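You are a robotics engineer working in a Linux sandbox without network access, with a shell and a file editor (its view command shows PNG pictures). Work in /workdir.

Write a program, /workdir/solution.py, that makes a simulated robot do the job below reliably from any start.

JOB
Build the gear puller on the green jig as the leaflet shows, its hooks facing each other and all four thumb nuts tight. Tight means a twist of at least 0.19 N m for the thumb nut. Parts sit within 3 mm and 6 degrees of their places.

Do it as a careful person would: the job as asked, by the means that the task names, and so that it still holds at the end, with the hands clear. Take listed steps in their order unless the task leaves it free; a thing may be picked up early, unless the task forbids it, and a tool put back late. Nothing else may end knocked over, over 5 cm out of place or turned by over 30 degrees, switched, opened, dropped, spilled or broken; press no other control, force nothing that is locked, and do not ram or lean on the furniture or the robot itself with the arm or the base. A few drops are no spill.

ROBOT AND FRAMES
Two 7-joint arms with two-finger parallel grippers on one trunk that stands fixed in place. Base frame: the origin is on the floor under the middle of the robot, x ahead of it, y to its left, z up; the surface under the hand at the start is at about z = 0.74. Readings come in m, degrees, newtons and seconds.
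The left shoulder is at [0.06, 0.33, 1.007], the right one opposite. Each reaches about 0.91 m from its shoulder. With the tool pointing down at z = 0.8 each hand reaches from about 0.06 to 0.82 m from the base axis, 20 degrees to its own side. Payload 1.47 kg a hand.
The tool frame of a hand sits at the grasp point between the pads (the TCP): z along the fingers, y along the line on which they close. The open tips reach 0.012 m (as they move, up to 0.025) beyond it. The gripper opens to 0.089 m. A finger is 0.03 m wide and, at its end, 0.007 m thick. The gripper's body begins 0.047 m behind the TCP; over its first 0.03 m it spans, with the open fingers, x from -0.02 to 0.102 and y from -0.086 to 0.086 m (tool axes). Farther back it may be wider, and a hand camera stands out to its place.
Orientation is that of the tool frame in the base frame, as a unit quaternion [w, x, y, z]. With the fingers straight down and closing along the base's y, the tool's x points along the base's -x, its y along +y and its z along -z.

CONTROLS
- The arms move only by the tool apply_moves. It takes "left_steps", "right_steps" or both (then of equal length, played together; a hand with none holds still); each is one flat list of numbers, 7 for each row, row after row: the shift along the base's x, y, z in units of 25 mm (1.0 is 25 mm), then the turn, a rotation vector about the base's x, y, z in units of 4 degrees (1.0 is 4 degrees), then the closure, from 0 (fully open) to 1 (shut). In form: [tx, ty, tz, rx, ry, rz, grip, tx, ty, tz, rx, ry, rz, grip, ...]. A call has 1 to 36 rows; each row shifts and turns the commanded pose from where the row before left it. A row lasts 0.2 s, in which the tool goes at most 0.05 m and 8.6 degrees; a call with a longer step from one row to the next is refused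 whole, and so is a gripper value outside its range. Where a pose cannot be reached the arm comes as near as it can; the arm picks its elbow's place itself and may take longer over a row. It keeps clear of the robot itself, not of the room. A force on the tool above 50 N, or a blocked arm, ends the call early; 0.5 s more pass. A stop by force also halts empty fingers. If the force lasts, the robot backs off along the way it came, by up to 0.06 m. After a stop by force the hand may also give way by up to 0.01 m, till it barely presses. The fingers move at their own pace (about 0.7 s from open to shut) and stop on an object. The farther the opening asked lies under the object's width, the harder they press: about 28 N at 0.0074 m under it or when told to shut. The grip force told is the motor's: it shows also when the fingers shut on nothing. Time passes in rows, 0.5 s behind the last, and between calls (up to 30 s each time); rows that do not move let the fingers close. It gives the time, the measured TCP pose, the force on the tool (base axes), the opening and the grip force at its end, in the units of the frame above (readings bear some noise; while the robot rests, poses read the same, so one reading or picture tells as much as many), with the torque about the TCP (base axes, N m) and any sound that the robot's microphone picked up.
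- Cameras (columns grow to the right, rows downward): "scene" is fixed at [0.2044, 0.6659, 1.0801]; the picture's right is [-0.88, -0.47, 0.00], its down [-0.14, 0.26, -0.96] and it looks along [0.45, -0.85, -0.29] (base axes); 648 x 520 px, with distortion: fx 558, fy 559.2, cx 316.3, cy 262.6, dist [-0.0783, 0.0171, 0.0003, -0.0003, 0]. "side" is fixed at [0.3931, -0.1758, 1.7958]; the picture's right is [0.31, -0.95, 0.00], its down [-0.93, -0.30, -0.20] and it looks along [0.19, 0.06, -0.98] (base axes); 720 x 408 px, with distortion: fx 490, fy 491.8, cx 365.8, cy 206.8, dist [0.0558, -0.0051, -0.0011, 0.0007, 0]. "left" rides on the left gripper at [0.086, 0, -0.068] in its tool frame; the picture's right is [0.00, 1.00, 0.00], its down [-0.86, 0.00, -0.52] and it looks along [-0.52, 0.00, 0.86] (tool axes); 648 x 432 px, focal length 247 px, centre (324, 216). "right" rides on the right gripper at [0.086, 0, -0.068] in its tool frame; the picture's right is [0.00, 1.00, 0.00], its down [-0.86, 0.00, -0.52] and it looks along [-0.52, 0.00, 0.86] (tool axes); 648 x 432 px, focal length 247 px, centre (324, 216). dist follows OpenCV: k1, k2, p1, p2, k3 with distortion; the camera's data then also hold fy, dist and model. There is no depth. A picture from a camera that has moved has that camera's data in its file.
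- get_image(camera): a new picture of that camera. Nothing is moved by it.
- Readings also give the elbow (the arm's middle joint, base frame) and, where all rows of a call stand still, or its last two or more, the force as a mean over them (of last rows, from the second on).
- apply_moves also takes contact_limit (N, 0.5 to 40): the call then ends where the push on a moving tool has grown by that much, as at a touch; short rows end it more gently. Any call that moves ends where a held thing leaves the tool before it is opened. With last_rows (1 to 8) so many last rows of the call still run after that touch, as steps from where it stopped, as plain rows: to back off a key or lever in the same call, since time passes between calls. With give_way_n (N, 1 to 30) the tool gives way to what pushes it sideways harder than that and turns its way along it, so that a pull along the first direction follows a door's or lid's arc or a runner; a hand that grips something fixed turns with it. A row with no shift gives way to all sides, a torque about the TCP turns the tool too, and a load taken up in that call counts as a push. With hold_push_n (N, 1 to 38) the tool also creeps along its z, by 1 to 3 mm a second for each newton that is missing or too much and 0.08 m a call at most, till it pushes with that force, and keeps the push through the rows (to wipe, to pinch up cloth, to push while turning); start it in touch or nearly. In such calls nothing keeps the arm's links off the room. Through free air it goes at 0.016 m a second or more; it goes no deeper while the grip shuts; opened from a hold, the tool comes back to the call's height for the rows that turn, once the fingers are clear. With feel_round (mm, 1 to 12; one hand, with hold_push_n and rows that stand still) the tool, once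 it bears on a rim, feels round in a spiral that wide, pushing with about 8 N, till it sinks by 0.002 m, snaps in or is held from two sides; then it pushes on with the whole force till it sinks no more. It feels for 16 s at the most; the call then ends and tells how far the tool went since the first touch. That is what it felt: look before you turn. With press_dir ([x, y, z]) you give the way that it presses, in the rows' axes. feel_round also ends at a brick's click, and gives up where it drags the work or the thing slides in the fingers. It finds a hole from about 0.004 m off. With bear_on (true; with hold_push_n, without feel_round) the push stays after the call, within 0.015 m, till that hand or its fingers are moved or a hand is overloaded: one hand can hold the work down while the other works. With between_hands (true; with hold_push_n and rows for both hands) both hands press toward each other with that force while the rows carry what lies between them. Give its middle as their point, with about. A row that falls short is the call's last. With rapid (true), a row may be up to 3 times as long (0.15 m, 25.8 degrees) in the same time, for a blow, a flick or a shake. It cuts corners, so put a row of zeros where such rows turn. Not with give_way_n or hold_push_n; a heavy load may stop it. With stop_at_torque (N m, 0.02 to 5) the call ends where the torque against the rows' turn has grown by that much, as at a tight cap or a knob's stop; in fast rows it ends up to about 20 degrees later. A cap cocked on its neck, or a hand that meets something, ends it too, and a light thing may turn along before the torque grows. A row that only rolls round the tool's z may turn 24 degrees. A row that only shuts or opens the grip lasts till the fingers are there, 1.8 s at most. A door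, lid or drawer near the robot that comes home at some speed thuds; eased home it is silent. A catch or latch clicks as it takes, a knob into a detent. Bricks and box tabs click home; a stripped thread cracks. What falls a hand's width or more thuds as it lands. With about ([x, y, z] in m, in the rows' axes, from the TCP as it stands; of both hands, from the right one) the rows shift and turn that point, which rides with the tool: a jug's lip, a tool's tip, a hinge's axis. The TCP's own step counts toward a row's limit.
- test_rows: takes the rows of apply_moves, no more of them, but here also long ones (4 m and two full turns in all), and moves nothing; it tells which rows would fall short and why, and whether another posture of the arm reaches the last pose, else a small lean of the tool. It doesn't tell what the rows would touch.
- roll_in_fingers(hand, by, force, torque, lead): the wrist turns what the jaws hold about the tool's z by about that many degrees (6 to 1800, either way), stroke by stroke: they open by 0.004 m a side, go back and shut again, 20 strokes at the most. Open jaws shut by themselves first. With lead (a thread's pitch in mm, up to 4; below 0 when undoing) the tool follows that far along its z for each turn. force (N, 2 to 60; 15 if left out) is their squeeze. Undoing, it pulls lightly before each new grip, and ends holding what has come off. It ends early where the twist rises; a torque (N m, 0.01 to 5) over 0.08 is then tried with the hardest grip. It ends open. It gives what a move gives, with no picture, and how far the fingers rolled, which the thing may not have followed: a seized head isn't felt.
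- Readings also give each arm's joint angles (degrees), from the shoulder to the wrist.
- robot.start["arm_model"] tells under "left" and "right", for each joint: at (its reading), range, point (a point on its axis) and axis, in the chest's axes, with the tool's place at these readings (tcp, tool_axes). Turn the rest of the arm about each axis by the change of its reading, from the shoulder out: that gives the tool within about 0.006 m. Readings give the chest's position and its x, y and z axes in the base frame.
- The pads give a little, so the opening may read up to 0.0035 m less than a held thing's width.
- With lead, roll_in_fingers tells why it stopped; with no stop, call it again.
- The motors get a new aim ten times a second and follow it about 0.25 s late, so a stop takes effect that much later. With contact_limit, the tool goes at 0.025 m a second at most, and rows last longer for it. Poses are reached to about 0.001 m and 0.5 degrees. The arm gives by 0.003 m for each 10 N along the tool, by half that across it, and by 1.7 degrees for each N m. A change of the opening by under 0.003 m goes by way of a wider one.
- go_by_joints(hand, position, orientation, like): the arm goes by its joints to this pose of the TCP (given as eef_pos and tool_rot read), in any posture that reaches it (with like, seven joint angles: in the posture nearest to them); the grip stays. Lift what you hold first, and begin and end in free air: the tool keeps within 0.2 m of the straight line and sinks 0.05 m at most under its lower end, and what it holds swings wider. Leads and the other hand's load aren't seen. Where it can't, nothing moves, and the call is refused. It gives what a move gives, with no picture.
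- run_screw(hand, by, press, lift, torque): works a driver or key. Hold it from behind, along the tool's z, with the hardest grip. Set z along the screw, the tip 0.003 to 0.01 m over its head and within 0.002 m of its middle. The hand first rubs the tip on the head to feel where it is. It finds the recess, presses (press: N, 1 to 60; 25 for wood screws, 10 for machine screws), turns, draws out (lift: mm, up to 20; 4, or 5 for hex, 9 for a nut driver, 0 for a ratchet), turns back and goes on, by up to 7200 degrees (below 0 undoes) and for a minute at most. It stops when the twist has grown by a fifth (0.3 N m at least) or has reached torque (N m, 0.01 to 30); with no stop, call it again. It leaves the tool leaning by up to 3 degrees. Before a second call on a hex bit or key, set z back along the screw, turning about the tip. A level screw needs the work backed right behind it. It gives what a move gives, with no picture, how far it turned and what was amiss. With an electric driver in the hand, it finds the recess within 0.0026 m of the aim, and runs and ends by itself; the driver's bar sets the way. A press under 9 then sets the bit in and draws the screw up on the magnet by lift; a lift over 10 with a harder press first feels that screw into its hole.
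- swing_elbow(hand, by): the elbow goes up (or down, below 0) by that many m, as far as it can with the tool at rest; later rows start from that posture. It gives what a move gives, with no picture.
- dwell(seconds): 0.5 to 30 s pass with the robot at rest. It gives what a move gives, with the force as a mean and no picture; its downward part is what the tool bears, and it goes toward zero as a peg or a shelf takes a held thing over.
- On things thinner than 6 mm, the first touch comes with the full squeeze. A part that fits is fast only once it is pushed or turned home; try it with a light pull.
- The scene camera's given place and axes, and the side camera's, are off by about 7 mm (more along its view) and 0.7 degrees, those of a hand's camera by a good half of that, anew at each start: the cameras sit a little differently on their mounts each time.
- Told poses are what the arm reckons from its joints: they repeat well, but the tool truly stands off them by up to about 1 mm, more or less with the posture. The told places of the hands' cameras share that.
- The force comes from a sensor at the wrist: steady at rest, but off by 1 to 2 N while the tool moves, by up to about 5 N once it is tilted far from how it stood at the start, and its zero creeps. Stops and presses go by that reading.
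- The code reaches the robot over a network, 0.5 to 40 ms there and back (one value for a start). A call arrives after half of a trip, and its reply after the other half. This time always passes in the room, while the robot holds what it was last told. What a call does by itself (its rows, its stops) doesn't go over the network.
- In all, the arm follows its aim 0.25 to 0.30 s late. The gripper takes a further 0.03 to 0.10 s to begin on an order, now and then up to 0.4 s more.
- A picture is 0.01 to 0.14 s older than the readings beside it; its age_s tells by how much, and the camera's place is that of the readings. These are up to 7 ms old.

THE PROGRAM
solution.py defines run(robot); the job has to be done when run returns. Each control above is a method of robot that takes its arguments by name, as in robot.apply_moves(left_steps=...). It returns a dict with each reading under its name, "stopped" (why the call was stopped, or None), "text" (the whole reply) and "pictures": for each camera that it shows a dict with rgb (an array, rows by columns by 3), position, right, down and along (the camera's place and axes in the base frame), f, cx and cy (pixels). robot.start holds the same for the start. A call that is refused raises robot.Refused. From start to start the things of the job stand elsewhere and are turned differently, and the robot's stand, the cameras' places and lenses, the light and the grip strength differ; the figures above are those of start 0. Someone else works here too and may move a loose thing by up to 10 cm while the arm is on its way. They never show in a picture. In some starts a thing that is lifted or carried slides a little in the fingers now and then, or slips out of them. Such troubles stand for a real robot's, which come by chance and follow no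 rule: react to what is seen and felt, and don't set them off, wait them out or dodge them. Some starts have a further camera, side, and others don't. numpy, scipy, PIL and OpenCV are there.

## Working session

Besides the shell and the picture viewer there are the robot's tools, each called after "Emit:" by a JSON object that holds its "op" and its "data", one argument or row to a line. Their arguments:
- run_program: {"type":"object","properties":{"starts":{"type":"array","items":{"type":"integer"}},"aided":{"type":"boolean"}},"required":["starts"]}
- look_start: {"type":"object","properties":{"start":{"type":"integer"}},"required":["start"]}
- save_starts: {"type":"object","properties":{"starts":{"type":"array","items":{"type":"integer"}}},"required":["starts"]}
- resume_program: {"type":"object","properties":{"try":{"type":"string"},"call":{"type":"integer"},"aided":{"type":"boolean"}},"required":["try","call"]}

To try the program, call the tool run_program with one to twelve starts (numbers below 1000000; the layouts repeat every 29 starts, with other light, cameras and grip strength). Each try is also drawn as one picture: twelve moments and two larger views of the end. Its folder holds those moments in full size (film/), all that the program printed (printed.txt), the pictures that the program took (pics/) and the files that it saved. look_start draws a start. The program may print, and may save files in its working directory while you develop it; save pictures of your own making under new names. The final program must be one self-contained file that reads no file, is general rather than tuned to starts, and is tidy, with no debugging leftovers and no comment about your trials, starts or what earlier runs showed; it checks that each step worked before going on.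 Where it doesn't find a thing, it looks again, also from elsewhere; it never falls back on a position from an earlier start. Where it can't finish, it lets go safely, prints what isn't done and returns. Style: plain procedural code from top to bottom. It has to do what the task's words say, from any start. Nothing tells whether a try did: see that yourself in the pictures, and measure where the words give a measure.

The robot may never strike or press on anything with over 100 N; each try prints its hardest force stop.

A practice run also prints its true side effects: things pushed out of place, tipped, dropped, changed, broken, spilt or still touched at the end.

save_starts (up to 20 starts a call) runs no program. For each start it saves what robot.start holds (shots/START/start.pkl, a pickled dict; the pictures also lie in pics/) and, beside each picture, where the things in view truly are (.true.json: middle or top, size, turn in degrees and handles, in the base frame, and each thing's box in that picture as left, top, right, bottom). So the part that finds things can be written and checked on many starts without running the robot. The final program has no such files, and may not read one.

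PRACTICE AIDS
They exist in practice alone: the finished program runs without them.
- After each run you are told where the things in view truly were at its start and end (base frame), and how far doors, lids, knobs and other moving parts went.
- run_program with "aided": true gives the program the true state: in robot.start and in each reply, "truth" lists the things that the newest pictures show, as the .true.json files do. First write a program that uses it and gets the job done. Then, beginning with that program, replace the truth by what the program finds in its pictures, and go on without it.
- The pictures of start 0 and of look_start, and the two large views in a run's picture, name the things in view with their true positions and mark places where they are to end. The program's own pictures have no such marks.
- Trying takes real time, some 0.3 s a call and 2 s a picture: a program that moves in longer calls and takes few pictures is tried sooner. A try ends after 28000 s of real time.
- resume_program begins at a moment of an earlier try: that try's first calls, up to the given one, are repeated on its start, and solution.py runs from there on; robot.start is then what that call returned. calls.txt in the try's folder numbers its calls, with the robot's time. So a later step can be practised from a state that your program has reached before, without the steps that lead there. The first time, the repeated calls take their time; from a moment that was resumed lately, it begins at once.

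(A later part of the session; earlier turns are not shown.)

```bash
cd /workdir && ls && wc -l src/*
```

```text
boltstat.py
build.py
dev1.py
dev2.py
dev3.py
drops.py
exp_nut.py
exp_turn.py
exp_weak.py
fallsim.py
far.py
geo.py
heldstat.py
ht.py
jigs.pkl
kin0.py
layouts.py
leafchk.py
lib0.py
logv.sh
look.py
mounts.pkl
off.py
pics
plansim.py
ps1.txt
ps2.txt
runs
shots
show_truth.py
solution.py
src
src_v1
src_v2
src_v3
start0
t1.py
t2.py
view.py
  148 src/a_geometry.py
   86 src/b_shapes.py
   94 src/c_fit.py
  280 src/d_find.py
  206 src/e_arm.py
  231 src/f_plan.py
  145 src/g_stock.py
  157 src/h_handle.py
  266 src/i_seat.py
   30 src/z_debug.py
 1643 total
```

```bash
cd /workdir && cat src/a_geometry.py src/b_shapes.py src/c_fit.py
```

```text
from functools import lru_cache
from itertools import product

import cv2
import numpy as np
from scipy import fft
from scipy.spatial import ConvexHull
from scipy.spatial.distance import cdist
from scipy.spatial.transform import Rotation

MM = 0.001
UP = np.array([0.0, 0.0, 1.0])


# ---------------------------------------------------------------- poses (4 x 4 matrices)

def pose(at=(0, 0, 0), turn=(0, 0, 0)):
    """A pose from a place and a rotation vector in degrees."""
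    out = np.eye(4)
    out[:3, :3] = cv2.Rodrigues(np.radians(np.array(turn, float)))[0]
    out[:3, 3] = at
    return out


def flat(x, y, z, yaw=0.0):
    return pose((x, y, z), (0, 0, yaw))


def inverse(frame):
    out = np.eye(4)
    out[:3, :3] = frame[:3, :3].T
    out[:3, 3] = -frame[:3, :3].T @ frame[:3, 3]
    return out


def apply(frame, points):
    return np.asarray(points) @ frame[:3, :3].T + frame[:3, 3]


def shifted(frame, by):
    out = frame.copy()
    out[:3, 3] += by
    return out


def turn_between(start, end):
    """The rotation vector (degrees, outer axes) that turns one pose into another."""
    return Rotation.from_matrix(end[:3, :3] @ start[:3, :3].T).as_rotvec(degrees=True)


def azimuth(vector):
    return np.degrees(np.arctan2(vector[1], vector[0]))


def wrapped(angle, period=360):
    return (angle + period / 2) % period - period / 2


def length(vector):
    return np.linalg.norm(vector)


def unit(vector):
    return vector / np.linalg.norm(vector, axis=-1, keepdims=True)


def raised(frame, by):
    return shifted(frame, UP * by)


def swung(frame, point, angle):
    """A pose turned about the upright through a point."""
    return pose(point, UP * angle) @ pose(-point) @ frame


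# ---------------------------------------------------------------- shapes, given in mm

def arc(radius, x=0.0, y=0.0, count=24, start=0.0, span=None):
    steps = np.arange(count) * (360 / count if span is None else span / (count - 1))
    angles = np.radians(start + steps)
    return np.column_stack([x + radius * np.cos(angles), y + radius * np.sin(angles)])


def oblong(x0, x1, y0, y1):
    return np.array([[x0, y0], [x1, y0], [x1, y1], [x0, y1]], float)


def at_height(outline, z):
    return np.column_stack([outline, np.full(len(outline), z)])


def prism(outline, z0, z1):
    return np.vstack([at_height(outline, z0), at_height(outline, z1)])


def solid_shape(pieces):
    """Convex pieces as their faces' planes and their corners."""
    planes = [np.unique(ConvexHull(piece).equations.round(5), axis=0) * [1, 1, 1, MM] for piece in pieces]
    return {"solids": planes, "pieces": [piece * MM for piece in pieces], "corners": np.vstack(pieces) * MM}


def make_shape(pieces, holes=(), spacing=1.5):
    """Convex pieces and the rims of holes, as solids and as points along their edges.

    Each edge point has its direction and the normals of the two faces that meet there.
    """
    edges, shape = [], solid_shape(pieces)
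    for number, piece in enumerate(pieces):
        hull = ConvexHull(piece)
        for face, (corners, beside) in enumerate(zip(hull.simplices, hull.neighbors)):
            for k, other in enumerate(beside):
                first, second = hull.equations[face, :3], hull.equations[other, :3]
                if other > face and first @ second < 0.9999:
                    edges.append((piece[corners[k - 1]], piece[corners[k - 2]], first, second, number))
    for outline, z, normal in holes:
        rim = at_height(outline, z)
        for a, b in zip(rim, np.roll(rim, -1, axis=0)):
            edges.append((a, b, normal * UP, unit(np.cross(UP, b - a)), -1))
    rows = []
    for a, b, first, second, number in edges:
        count = max(1, round(length(b - a) / spacing))
        for share in (np.arange(count) + 0.5) / count:
            rows.append([*(a + share * (b - a)), *unit(b - a), *first, *second, length(b - a) / count, number])
    rows = np.array(rows)
    for number, solid in enumerate(shape["solids"]):
        covered = (rows[:, :3] * MM @ solid[:, :3].T + solid[:, 3]).max(axis=1) < 0.1 * MM
        rows = rows[~covered | (rows[:, 13] == number) | (rows[:, 13] < 0)]
    return {"points": rows[:, :3] * MM, "along": rows[:, 3:6], "first": rows[:, 6:9], "second": rows[:, 9:12],
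            "weight": rows[:, 12] / spacing, **shape}


def wire_shape(lines):
    """A shape of straight edges that always show, each given as (start, end, number of points) and mirrored in y."""
    points, along = [], []
    for (start, end, count), mirror in product(lines, np.array([[1, 1, 1], [1, -1, 1]])):
        points += list(np.linspace(start * mirror, end * mirror, 2 * count + 1)[1::2])
        along += [unit(end * mirror - start * mirror)] * count
    facing = np.tile([1.0, 0, 0], (len(points), 1))
    return {"points": np.array(points) * MM, "along": np.array(along), "first": facing, "second": -facing,
            "weight": np.ones(len(points)), "solids": []}


def placed_shape(shape, frame):
    """The same shape, given in a frame in which it has this pose."""
    return {"weight": shape["weight"], "solids": [solid @ inverse(frame) for solid in shape["solids"]],
            "pieces": [apply(frame, piece) for piece in shape["pieces"]],
            **{key: apply(frame, shape[key]) for key in ("points", "corners")},
            **{key: shape[key] @ frame[:3, :3].T for key in ("along", "first", "second")}}


# ---------------------------------------------------------------- the parts, the jig and the gripper

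TABLE = 0.74
JIG_TOP = 0.752
FAR_POCKET, NEAR_POCKET = np.array([64.5, 32.0]), np.array([15.0, 56.0])
BOLT_HEAD, BOLT_LENGTH, STRAP_THICK, LEG_THICK, NUT_HEIGHT = 5.3, 39.3, 4.0, 16.0, 15.0
RAIL_TOP = 0.755
FLOORS = (TABLE, JIG_TOP, RAIL_TOP)
LEAFLET_WIDTH, LEAFLET_SLOPE = 0.42, 2.55
THREAD_PITCH = 1.25


def across_x(radius, x, z):
    return np.column_stack([np.full(16, x), arc(radius, count=16) + [0, z]])


def leg_shape():
    """A leg with its eye at the origin, its shank along -x and its hook towards +y."""
    shank = np.vstack([arc(9.3, count=17, start=-100, span=200), [[-12, 8.1], [-85, 5.3], [-85, -5.3], [-12, -8.1]]])
    foot = np.array([[-85, 5.3], [-92.2, 19.3], [-94.6, 19.0], [-96.6, -1.8], [-91.6, -5.4], [-85, -5.3]])
    return make_shape([prism(outline, 0.5, 15.5) for outline in (shank, foot)],
                      [(arc(5.1, count=16), 16, 1), (arc(5.1, count=16), 0, -1)])


def jig_shape():
    pieces, holes = [prism(oblong(-86, 86, -84, 84), -12, 0)], []
    for side in (1, -1):
        pieces.append(prism(oblong(-56, -44, side * 40, side * 76), 0, 4))
        for y in (45.7, 70.3):
            pieces.append(np.vstack([at_height(arc(3, -50, side * y, 12), 4), at_height(arc(2, -50, side * y, 12), 14)]))
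        for x, y in (FAR_POCKET, NEAR_POCKET):
            holes.append((arc(8.78, x, side * y, 6, 30), 0, 1))
    return make_shape(pieces, holes, 2.0)


STRAP_OUTLINE = np.vstack([arc(10, 27.5, 0, 13, -90, 180), arc(10, -27.5, 0, 13, 90, 180)])
YOKE_OUTLINE = np.vstack([arc(9.8, 0, 32, 13, 5, 170), [[-13, 9.5], [-13, -9.5]],
                          arc(9.8, 0, -32, 13, 185, 170), [[13, -9.5], [13, 9.5]]])
SHAPES = {
    "bolt": make_shape([prism(arc(7.3, count=6), 0, BOLT_HEAD),
                        np.vstack([prism(arc(3.95, count=20), BOLT_HEAD, 37.3), at_height(arc(2.95, count=20), BOLT_LENGTH)])]),
    "nut": make_shape([prism(arc(11.5, count=32), 3.8, NUT_HEIGHT), prism(arc(8), 0, 3.8)],
                      [(arc(4.2, count=16), NUT_HEIGHT, 1), (arc(4.2, count=16), 0, -1)]),
    "strap": make_shape([prism(STRAP_OUTLINE, 0.5, 3.5)], [(arc(4.9, x, 0, 16), 3.5, 1) for x in (27.5, -27.5)]),
    "yoke": make_shape([prism(YOKE_OUTLINE, 0.4, 15.5),
                        np.vstack([across_x(0.5, -68, 8), across_x(5.2, -58, 8), across_x(5.2, 52.2, 8)]),
                        prism(oblong(52.2, 65.7, -6.6, 6.6), 1.4, 14.6)],
                       [(arc(5.1, 0, y, 16), 16, 1) for y in (32, -32)]),
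    "leg": leg_shape(),
    "jig": jig_shape(),
    "rest": make_shape([prism(oblong(-100, 100, -25, 25), 0, 5)] + [prism(oblong(-100, 100, y, y + 8), 5, 14.4) for y in (-20, 12)]),
}

# The ways in which a part may lie, as its pose over the floor. A kind's last word names the part.
FALLEN = {"lying bolt": pose((-0.020, 0, 0.0069), (0, 94.5, 0)) @ flat(0, 0, 0, 30),
          "lying nut": pose((-0.0095, 0, 0.0116), (0, 90, 0)),
          "upturned nut": pose((0, 0, NUT_HEIGHT * MM), (0, 180, 0)),
          "hook-up leg": pose((0, 0, 0.0093), (0, -2.4, 0)) @ pose((0, 0.008, 0), (90, 0, 0)),
          "hook-down leg": pose((0, 0, 0.0093), (0, 6.2, 0)) @ pose((0, -0.008, 0), (-90, 0, 0))}
LIES = {"yoke": pose(), "left leg": pose((0, 0, LEG_THICK * MM), (180, 0, 0)), "right leg": pose(),
        "nut": pose(), "strap": pose(), "bolt": pose(), **FALLEN}
SHAPES.update({kind: placed_shape(SHAPES[kind.split()[-1]], frame) for kind, frame in LIES.items()})

MOUNT = pose((0.0862, 0, -0.0676))
MOUNT[:3, :3] = np.transpose([[0, 1, 0], [-0.85587, 0, -0.5172], [-0.5172, 0, 0.85587]])
WIDE_OPEN = 0.0889


def tip_reach(opening):
    """How far the fingertips reach beyond the TCP at this opening."""
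    return np.sqrt(0.055 ** 2 - (opening / 2 - 0.009) ** 2) - 0.030


def finger_pieces(opening):
    """The fingers, their links and the palm as convex pieces, in mm in the tool's frame."""
    pad, tip = opening / 2 / MM, tip_reach(opening) / MM
    pieces = [prism(oblong(-38, 38, -60, 60), -140, -51)]
    for side in (1, -1):
        pieces.append(prism(oblong(-15.5, 15.5, side * pad, side * (pad + 7)), tip - 38, tip))
        pieces.append(prism(oblong(-8, 8, side * (pad + 1), side * (pad + 14.5)), tip - 42, tip - 14))
        pieces.append(np.vstack([at_height(oblong(-16, 16, side * (pad + 1), side * (pad + 15)), tip - 40),
                                 at_height(oblong(-16, 16, side * (pad + 3), side * (pad + 29)), tip - 58),
                                 at_height(oblong(-20, 20, side * 10, side * 58), -75)]))
    return pieces


# ---------------------------------------------------------------- fitting shapes to the edges in pictures

def to_pixels(picture, points):
    """Pixels of points that are given in the camera's frame."""
    return points[..., :2] / np.maximum(points[..., 2:], MM) * picture["f"] + picture["centre"]


def hidden(points, eye, solids, margin):
    """Which points have one of the solids, grown by the margin, between them and the eye."""
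    out = np.zeros(len(points), bool)
    for solid in solids:
        room = margin - points @ solid[:, :3].T - solid[:, 3]
        rate = (eye - points) @ solid[:, :3].T
        share = room / np.where(np.abs(rate) < 1e-9, 1e-9, rate)
        enter = np.where(rate <= -1e-9, share, 0).max(axis=1, initial=0)
        leave = np.where(rate > -1e-9, share, 1).min(axis=1, initial=1)
        out |= enter < leave
    return out


def visible_edges(picture, shape, frame, blockers):
    """The edge points that show when the shape has this pose in the camera's frame."""
    eye = inverse(frame)[:3, 3]
    sight = unit(eye - shape["points"])
    first, second = (sight * shape["first"]).sum(axis=1), (sight * shape["second"]).sum(axis=1)
    sharp = (shape["first"] * shape["second"]).sum(axis=1) < 0.6
    outline = first * second < 0
    shown = np.flatnonzero(outline | (sharp & (first > 0) & (second > 0)))
    shown = shown[~hidden(shape["points"][shown], eye, shape["solids"], -0.3 * MM)]
    seen = apply(frame, shape["points"][shown])
    pixels = to_pixels(picture, seen)
    keep = ((pixels > 3) & (pixels < np.array(picture["rgb"].shape[1::-1]) - 4)).all(axis=1)
    for other, place in blockers:
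        back = inverse(place)
        keep[keep] = ~hidden(apply(back, seen[keep]), back[:3, 3], other["solids"], 0.8 * MM)
    return shown[keep]


def find_edges(picture, shape, frame, shown, span):
    """Looks across each shown edge point for steps in colour, up to span pixels off."""
    points = shape["points"][shown]
    pixels = to_pixels(picture, apply(frame, points))
    run = to_pixels(picture, apply(frame, points + MM * shape["along"][shown])) - pixels
    along = unit(run + 1e-9)
    across = along[:, ::-1] * [1, -1]
    offsets = np.arange(-span - 1.5, span + 1.6, 0.5)
    grid = pixels[:, None] + offsets[:, None] * across[:, None]
    colour = sum(cv2.remap(picture["smooth"], (grid + side * along[:, None]).astype(np.float32), None,
                           cv2.INTER_CUBIC, borderMode=cv2.BORDER_REPLICATE) for side in (-0.8, 0, 0.8)) / 3
    step = np.linalg.norm(colour[:, 2:] - colour[:, :-2], axis=2)
    left, middle, right = step[:, :-2], step[:, 1:-1], step[:, 2:]
    peak = (middle > left) & (middle >= right)
    where = offsets[2:-2] + 0.25 * (right - left) / np.maximum(2 * middle - left - right, 1e-6)
    contrast = middle / (colour[:, 2:-2].mean(axis=2) + 40)
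    strength = np.where(peak, contrast ** 2 / (contrast ** 2 + 0.1 ** 2), 0)
    weight = shape["weight"][shown] * np.minimum(np.linalg.norm(run, axis=1), 2.0)
    return pixels, across, np.where(peak, where, 0), strength, weight


def fit(terms, spread, spans=(4, 2, 1.5)):
    """Finds the values that lay shapes on their edges in pictures.

    A term is (picture, shape, function from the values to the pose in the camera's frame, blockers).
    The values start at zero and are expected within spread. Gives the values, the share of each
    term's edges that was found, and the values' standard errors.
    """
    spread = np.array(spread, float)
    values, nudges = np.zeros(len(spread)), np.diag(spread) * 0.01
    for span in spans:
        slopes, offers, strengths, weights, owners = [], [], [], [], []
        for number, (picture, shape, frame_of, blockers) in enumerate(terms):
            frame = frame_of(values)
            shown = visible_edges(picture, shape, frame, blockers)
            if len(shown):
                pixels, across, where, strength, weight = find_edges(picture, shape, frame, shown, span)
                moved = [to_pixels(picture, apply(frame_of(values + n), shape["points"][shown])) for n in nudges]
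                slopes.append(((np.array(moved) - pixels) * across).sum(axis=2).T * 100)
                offers.append(where), strengths.append(strength), weights.append(weight)
                owners.append(np.full(len(shown), number))
        if not slopes:
            return values, np.zeros(len(terms)), spread
        slope, offer, strength, weight, owner = map(np.concatenate, (slopes, offers, strengths, weights, owners))
        change, rows = np.zeros(len(spread)), np.arange(len(slope))
        for width in np.geomspace(span * 0.6, max(0.5, span * 0.25), 5):
            support = strength * np.exp(-0.5 * ((offer - (slope @ change)[:, None]) / width) ** 2)
            best = support.argmax(axis=1)
            trust = support[rows, best] * weight
            normal = slope.T @ (slope * trust[:, None]) + np.eye(len(spread)) * 2
            change = np.linalg.solve(normal, slope.T @ (offer[rows, best] * trust) - 2 * values / spread)
        values = values + change * spread
    found = np.bincount(owner, trust, len(terms)) / np.maximum(np.bincount(owner, weight, len(terms)), 1e-6)
    return values, found, np.sqrt(2 * np.diag(np.linalg.inv(normal))) * spread
```

```bash
cd /workdir && cat src/d_find.py
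```

```text
# ---------------------------------------------------------------- finding things in the hands' pictures

FINGER_LINES = [((15.48, 46.2, 9.95), (15.48, 50.3, 9.95), 6), ((15.48, 51.7, 8.45), (15.48, 51.7, -6), 16),
                ((7.48, 58.68, -9), (7.48, 58.68, -27), 20), ((12, 44.72, 10.89), (-11, 44.72, 10.89), 20),
                ((-14.86, 44.72, 6), (-14.86, 44.72, -22), 30), ((6.48, 66, -34.2), (6.48, 78, -46.19), 30)]
LEAFLET_SIDES = [((-3, 210, 0), (70, 210, 186), 60)]
CELL = 1.5 * MM


def loop(outline):
    return np.vstack([outline, outline[:1]])


def leg_looks(hook):
    outline = np.vstack([arc(9.3, count=13, start=-90, span=180), [[-85, 5.3], [-92.2, 19.3], [-94.6, 19.0], [-96.6, -1.8],
                                                                   [-91.6, -5.4], [-85, -5.3]]])
    return {"origin": 0.044, "yaws": range(0, 360, 4), "skin": at_height(oblong(-70, -20, -2, 2), 16),
            "outlines": [(15.5, loop(shape * [1, hook] + [44, 0])) for shape in (outline, arc(4.8))]}


def spindle_outline(steps):
    """The outline of a round thing on its side, from (x, radius) along it."""
    return loop(np.vstack([steps, np.array(steps[::-1]) * [1, -1]]))


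# How each kind of thing looks from above: its outlines at their heights, its possible turns, points that bear its colour.
LOOKS = {
    "bolt": {"yaws": [0], "also": (0, 20, 40), "close": (0, 20, -20), "skin": at_height(arc(1.5, count=6), 38),
             "outlines": [(4, loop(arc(7))), (39, loop(arc(3.4)))]},
    "lying bolt": {"yaws": range(0, 360, 8), "skin": at_height(oblong(-10, 12, -2, 2), 8),
                   "outlines": [(5, spindle_outline([(-20, 7), (-14.7, 7), (-14.6, 4), (19, 4)]))]},
    "nut": {"yaws": [0], "skin": at_height(arc(8, count=12), 15),
            "outlines": [(15, loop(arc(radius))) for radius in (11.5, 4.2, 4.2)]},
    "upturned nut": {"yaws": [0], "skin": at_height(arc(6.5, count=12), 15), "favour": 0.14,
                     "outlines": [(11, loop(arc(11.5))), (15, loop(arc(4.2))), (15, loop(arc(4.2)))]},
    "lying nut": {"yaws": range(0, 360, 10), "skin": at_height(oblong(-3, 3, -4, 4), 22),
                  "outlines": [(12, spindle_outline([(-9.5, 8), (-5.7, 8), (-5.6, 11.5), (5.5, 11.5)]))]},
    "strap": {"yaws": range(0, 180, 5), "skin": at_height(oblong(-15, 15, -4, 4), 4),
              "outlines": [(3, loop(outline)) for outline in (STRAP_OUTLINE, arc(4.7, 27.5), arc(4.7, -27.5))]},
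    "yoke": {"yaws": range(0, 180, 4), "also": (0, 180), "skin": at_height(oblong(-6, 6, -18, 18), 16),
             "outlines": [(15.5, loop(outline)) for outline in (YOKE_OUTLINE, arc(4.8, 0, 32), arc(4.8, 0, -32))]
             + [(8, np.array([[x * 15, y], [x * 55, y]])) for x in (1, -1) for y in (5.2, -5.2)]},
    "left leg": leg_looks(-1),
    "right leg": leg_looks(1),
    "hook-up leg": {"origin": 0.044, "yaws": range(0, 180, 4), "also": (0, 180), "skin": at_height(oblong(-70, -20, -2, 2), 14),
                    "outlines": [(13, loop(oblong(-52, 53, -7.5, 7.5)))]},
    "hook-down leg": {"origin": 0.044, "yaws": range(0, 180, 4), "also": (0, 180), "skin": at_height(oblong(-70, -20, -2, 2), 21),
                      "outlines": [(20, loop(oblong(-52, 53, -7.5, 7.5)))], "handicap": 0.07},
    "jig": {"yaws": range(-42, 43, 3), "skin": at_height(arc(78, count=12), 0), "outlines": [(0, loop(oblong(-86, 86, -84, 84)))]},
}


def family(kind):
    return kind.split()[-1]


def camera_mount(pictures):
    """Where the camera sits on its hand, from the open fingers in its pictures."""
    stack = np.array([picture["smooth"] for picture in pictures])
    mount, edges = MOUNT, wire_shape(FINGER_LINES)
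    for blend, spans in ((stack.max(axis=0), (30, 24, 16, 10, 6, 4)), (stack.mean(axis=0), (3, 2, 1.5))):
        term = ({**pictures[0], "smooth": blend}, edges, lambda v: inverse(mount @ pose(v[:3], v[3:])), [])
        values, found, _ = fit([term], [6 * MM] * 3 + [0.5] * 3, spans)
        mount = mount @ pose(values[:3], values[3:])
    return mount, found[0]


def set_mount(picture, mount):
    """Gives a picture its camera's pose, and marks what the fingers cover."""
    pieces = finger_pieces(picture["opening"])
    clear = np.ones(picture["rgb"].shape[:2], np.float32)
    for piece in pieces:
        corners = np.clip(to_pixels(picture, apply(inverse(mount), piece * MM)), -9999, 9999)
        cv2.fillConvexPoly(clear, cv2.convexHull(corners.astype(np.int32)), 0)
    picture.update(mount=mount, view=inverse(picture["tool"] @ mount), fingers=(solid_shape(pieces), inverse(mount)),
                   clear=cv2.erode(clear, np.ones((7, 7)), borderValue=0))


def grid(window):
    """The x and y of the cells in a window (x0, x1, y0, y1), rows along x."""
    return np.meshgrid(np.arange(window[0], window[1], CELL), np.arange(window[2], window[3], CELL), indexing="ij")


def from_above(picture, image, window, z):
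    """An image in the picture's pixels, laid out on the window's cells at height z."""
    lens = np.array([[picture["f"], 0, picture["centre"][0]], [0, picture["f"], picture["centre"][1]], [0, 0, 1]])
    warp = lens @ picture["view"][:3] @ [[0, CELL, window[0]], [CELL, 0, window[2]], [0, 0, z], [0, 0, 1]]
    return cv2.warpPerspective(image, warp, grid(window)[0].shape[::-1], flags=cv2.INTER_LINEAR | cv2.WARP_INVERSE_MAP)


def slants(picture, window, z):
    """For each cell, how far it lies aside of the camera for each metre below it, as x + iy."""
    (x, y), eye = grid(window), inverse(picture["view"])[:3, 3]
    return ((x - eye[0] + 1j * (y - eye[1])) / (eye[2] - z) + 1e-9).astype(np.complex64)


def in_sight(picture, points):
    """Which points the leaflet doesn't hide from the camera."""
    to_sheet = np.array([[1, 0], [0, 1], [-1 / LEAFLET_SLOPE, 0]])
    eye, points = (apply(inverse(picture["leaflet"]), at) @ to_sheet for at in (inverse(picture["view"])[:3, 3], points))
    behind = np.maximum(points[..., 0], 0)
    across = eye[1] + (points[..., 1] - eye[1]) * eye[0] / (eye[0] - behind)
    return (behind == 0) | (np.abs(across) > LEAFLET_WIDTH / 2)


def view_trust(picture, window, z):
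    slant, along, (x, y) = slants(picture, window, z), picture["view"][2, :3], grid(window)
    shown = (slant.real * along[0] + slant.imag * along[1] > along[2]) & in_sight(picture, np.dstack([x, y, np.full_like(x, z)]))
    return from_above(picture, picture["clear"], window, z) * shown / (1 + np.abs(slant) ** 4)


def edges_of(image, rows_first, contrast):
    """Edges as complex numbers: the size is the strength, the angle twice the direction."""
    down, right = cv2.Scharr(image, -1, 0, 1) / 16, cv2.Scharr(image, -1, 1, 0) / 16
    edge = ((down + 1j * right if rows_first else right + 1j * down) ** 2).mean(axis=2)
    return -edge / (np.abs(edge) + contrast ** 2)


def edge_field(pictures, window, z):
    """The edges that lie at height z, as all the pictures show them together."""
    total, weight = 0, 0.1
    for picture in pictures:
        trust = view_trust(picture, window, z)
        total += trust * edges_of(from_above(picture, np.log(picture["smooth"] + 25), window, z), True, 0.15)
        weight += trust
    return total / weight


def shank_field(pictures, window, floor):
    """How well the two sides of an upright bolt show over each cell."""
    total, weight = 0, 0.1
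    for picture in pictures:
        plumb, (v, u) = to_pixels(picture, -picture["view"][:3, 2]), np.indices(picture["clear"].shape)
        ray = np.exp(-2j * np.arctan2(v - plumb[1], u - plumb[0]))
        upright = (edges_of(np.log(picture["smooth"] + 25), False, 0.1) * ray).real.astype(np.float32)
        sides = sum(from_above(picture, upright, window, floor + z * MM) for z in range(8, 37, 4)) / 8
        slant, (rows, columns) = slants(picture, window, floor), np.indices(sides.shape, np.float32)
        aside = 1j * slant / np.abs(slant) * np.float32(MM / CELL)
        left, right = (cv2.remap(sides, columns + off * aside.imag, rows + off * aside.real, cv2.INTER_LINEAR) for off in (4, -4))
        trust = view_trust(picture, window, floor + 20 * MM) / (1 + (0.2 / np.maximum(np.abs(slant), 0.01)) ** 2)
        total += trust * (np.minimum(left, right) / 2 + (left + right) / 4)
        weight += trust
    return total / weight


def match_outlines(fields, outlines, yaws):
    """Slides outlines, given as (height, points in mm), over the edge fields. Gives the best score and yaw per cell."""
    rows, columns = fields[outlines[0][0]].shape
    size = [fft.next_fast_len(cells + 150) for cells in (rows, columns)]
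    spectra = {z: fft.fft2(field, size) for z, field in fields.items()}
    best, best_yaw = np.full((rows, columns), -1.0), np.zeros((rows, columns))
    for yaw in yaws:
        patterns, count = {z: np.zeros(size, np.complex64) for z in fields}, 0
        for z, outline in outlines:
            corners = (outline @ [1, 1j]) * np.exp(1j * np.radians(yaw)) * MM / CELL
            way = np.r_[0, np.abs(np.diff(corners)).cumsum()]
            points = np.interp(np.linspace(0, way[-1], int(3 * way[-1]) + 2), way, corners)
            middles, steps = (points[1:] + points[:-1]) / 2, np.diff(points)
            cells = middles.real.round().astype(int), middles.imag.round().astype(int)
            np.add.at(patterns[z], cells, (steps / abs(steps)) ** 2)
            count += len(steps)
        total = sum(spectra[z] * fft.fft2(patterns[z]).conj() for z in fields)
        score = fft.ifft2(total).real[:rows, :columns] / count
        best, best_yaw = np.maximum(best, score), np.where(score > best, yaw, best_yaw)
    return best, best_yaw


def peaks(score, window, count):
    """The best matches, each as its cell and its x and y."""
    score, out = score.copy(), []
    for _ in range(count):
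        row, column = np.unravel_index(score.argmax(), score.shape)
        out.append(((row, column), window[0] + row * CELL, window[2] + column * CELL))
        cv2.circle(score, (int(column), int(row)), int(15 * MM / CELL), -1, -1)
    return out


def best_views(pictures, point, count=4):
    """The pictures that show this point, the nearest first."""
    views = []
    for picture in pictures:
        seen = apply(picture["view"], point)
        u, v = to_pixels(picture, seen).astype(int)
        if 0 <= v < len(picture["clear"]) and 0 <= u < len(picture["clear"].T) and picture["clear"][v, u] and in_sight(picture, point):
            views.append((length(seen), len(views), picture))
    return [picture for _, _, picture in sorted(views)[:count]]


def middle_of(kind, place):
    corners = SHAPES[kind]["corners"]
    return apply(place, (corners.max(axis=0) + corners.min(axis=0)) / 2)


def fit_thing(pictures, kind, place, spans=(4, 2, 1.5), others=(), free=False):
    """Lays a thing on its edges by sliding and turning it on its floor or, if free, in every way.

    Gives its pose and the share of its edges that was found.
    """
    middle = middle_of(kind, place)

    def moved(values):
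        x, y, yaw, z, roll, pitch = np.pad(values, (0, 6 - len(values)))
        return pose(middle + (x, y, z), (roll, pitch, yaw)) @ pose(-middle) @ place

    terms = [(picture, SHAPES[kind], lambda v, view=picture["view"]: view @ moved(v),
              [picture["fingers"]] + [(shape, picture["view"] @ frame) for shape, frame in others])
             for picture in pictures]
    values, found, _ = fit(terms, [4 * MM, 4 * MM, 15 if kind == "bolt" else 5] + [8 * MM, 10, 10] * free, spans)
    return moved(values), found.mean() if len(found) else 0.0


def best_of(fits):
    return max(fits, key=lambda item: item[1])


def fit_fallen(pictures, kind, start):
    """Fits a thing that may have fallen anywhere: flat on one of the floors, or else at any height and slant."""
    centre, fits = middle_of(kind, pose()), []
    for slant in ((0, 0, 0), (0, 22, 0), (0, -22, 0), (28, 0, 0), (-28, 0, 0)):
        fits.append(fit_thing(pictures, kind, start @ pose(centre, slant) @ pose(-centre), (7, 4, 2, 1.5), free=True))
        if fits[-1][1] > 0.5:
            break
    place, found = best_of(fits)
    x, y, _ = apply(place, centre)
    level = [flat(x, y, floor, azimuth(place[:, 0])) @ pose(centre * (-1, -1, 0)) for floor in FLOORS]
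    return best_of([(place, found - 0.05)] + [fit_thing(pictures, kind, at) for at in level if abs((at - place)[2, 3]) < 0.012])


def colour_fits(picture, kind, place):
    """Whether a thing is brass, red, green or steel, as its kind should be. The table's colour counts as white."""
    pixels = to_pixels(picture, apply(picture["view"] @ place, LOOKS[kind]["skin"] * MM)).astype(np.float32)[None]
    colours = cv2.remap(picture["smooth"], pixels, None, cv2.INTER_LINEAR, borderMode=cv2.BORDER_REPLICATE)[0]
    red, green, blue = (np.median(colours, axis=0) + 3) / (np.median(picture["smooth"][:200:8, ::8], axis=(0, 1)) + 3)
    steel = blue > 0.85 * red
    return {"nut": not steel and green > 0.55 * red, "yoke": green < 0.6 * red, "jig": green > red,
            "leg": steel and red + green + blue < 2.4}.get(family(kind), steel)


def match_kind(pictures, window, kind, floor):
    """How well a kind of thing fits on a floor at each cell, and at what yaw."""
    looks = LOOKS[kind]
    fields = {z: edge_field(pictures, window, floor + z * MM) for z in {z for z, _ in looks["outlines"]}}
    score, yaw = match_outlines(fields, looks["outlines"], looks["yaws"])
    if kind == "bolt":
        score = np.sqrt(np.maximum(score, 0) * np.maximum(shank_field(pictures, window, floor), 0)) * 1.7
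    return score, yaw


def search(pictures, window, kind, count, floor=None):
    """Looks for a kind of thing on a floor or, with none given, at any height. Gives what may be one, with a score."""
    looks, heights = LOOKS[kind], [floor] if floor else TABLE + np.array([0, 13, 28, 42]) * MM
    scores, yaws = np.stack([match_kind(pictures, window, kind, height) for height in heights], axis=-1)
    out = []
    for cell, x, y in peaks(scores.max(axis=2), window, count):
        match, yaw, z = max(zip(scores[cell], yaws[cell], heights))
        views = best_views(pictures, (x, y, z + 0.01))
        if views and match > 0.15:
            starts = [flat(x, y, z, yaw + more) @ flat(looks.get("origin", 0), 0, 0) for more in looks.get("also", [0])]
            place, _ = best_of((fit_thing if floor else fit_fallen)(views, kind, start) for start in starts)
            found = np.mean([fit_thing([view], kind, place, (3, 1.5))[1] for view in views])
            if any(colour_fits(view, kind, place) for view in views):
                out.append({"kind": kind, "pose": place, "score": np.cbrt(match * found ** 2) - looks.get("handicap", 0)})
    return out


def leaflet_foot(pictures, jig):
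    """The pose of the leaflet's foot: the long straight edge on the table behind the jig, between the leaflet's sides."""
    window = (jig[0, 3] + 0.14, jig[0, 3] + 0.36, jig[1, 3] - 0.42, jig[1, 3] + 0.42)
    line = np.array([[0, -LEAFLET_WIDTH / 2], [0, LEAFLET_WIDTH / 2]]) / MM
    score, yaws = match_outlines({0: edge_field(pictures, window, TABLE)}, [(0, line)], np.arange(-12, 12.1, 0.5))
    cell, x, y = peaks(score, window, 1)[0]
    sides, fits = wire_shape(LEAFLET_SIDES), []
    for aside in np.arange(-0.042, 0.043, 0.006):
        foot = flat(x, y, TABLE, yaws[cell]) @ flat(0, aside, 0)
        terms = [(picture, sides, lambda v, at=picture["view"] @ foot: at @ flat(*v, 0), [picture["fingers"]]) for picture in pictures]
        values, found, _ = fit(terms, (MM, 4 * MM))
        fits.append((foot @ flat(0, values[1], 0), found.sum()))
    return best_of(fits)[0]
```

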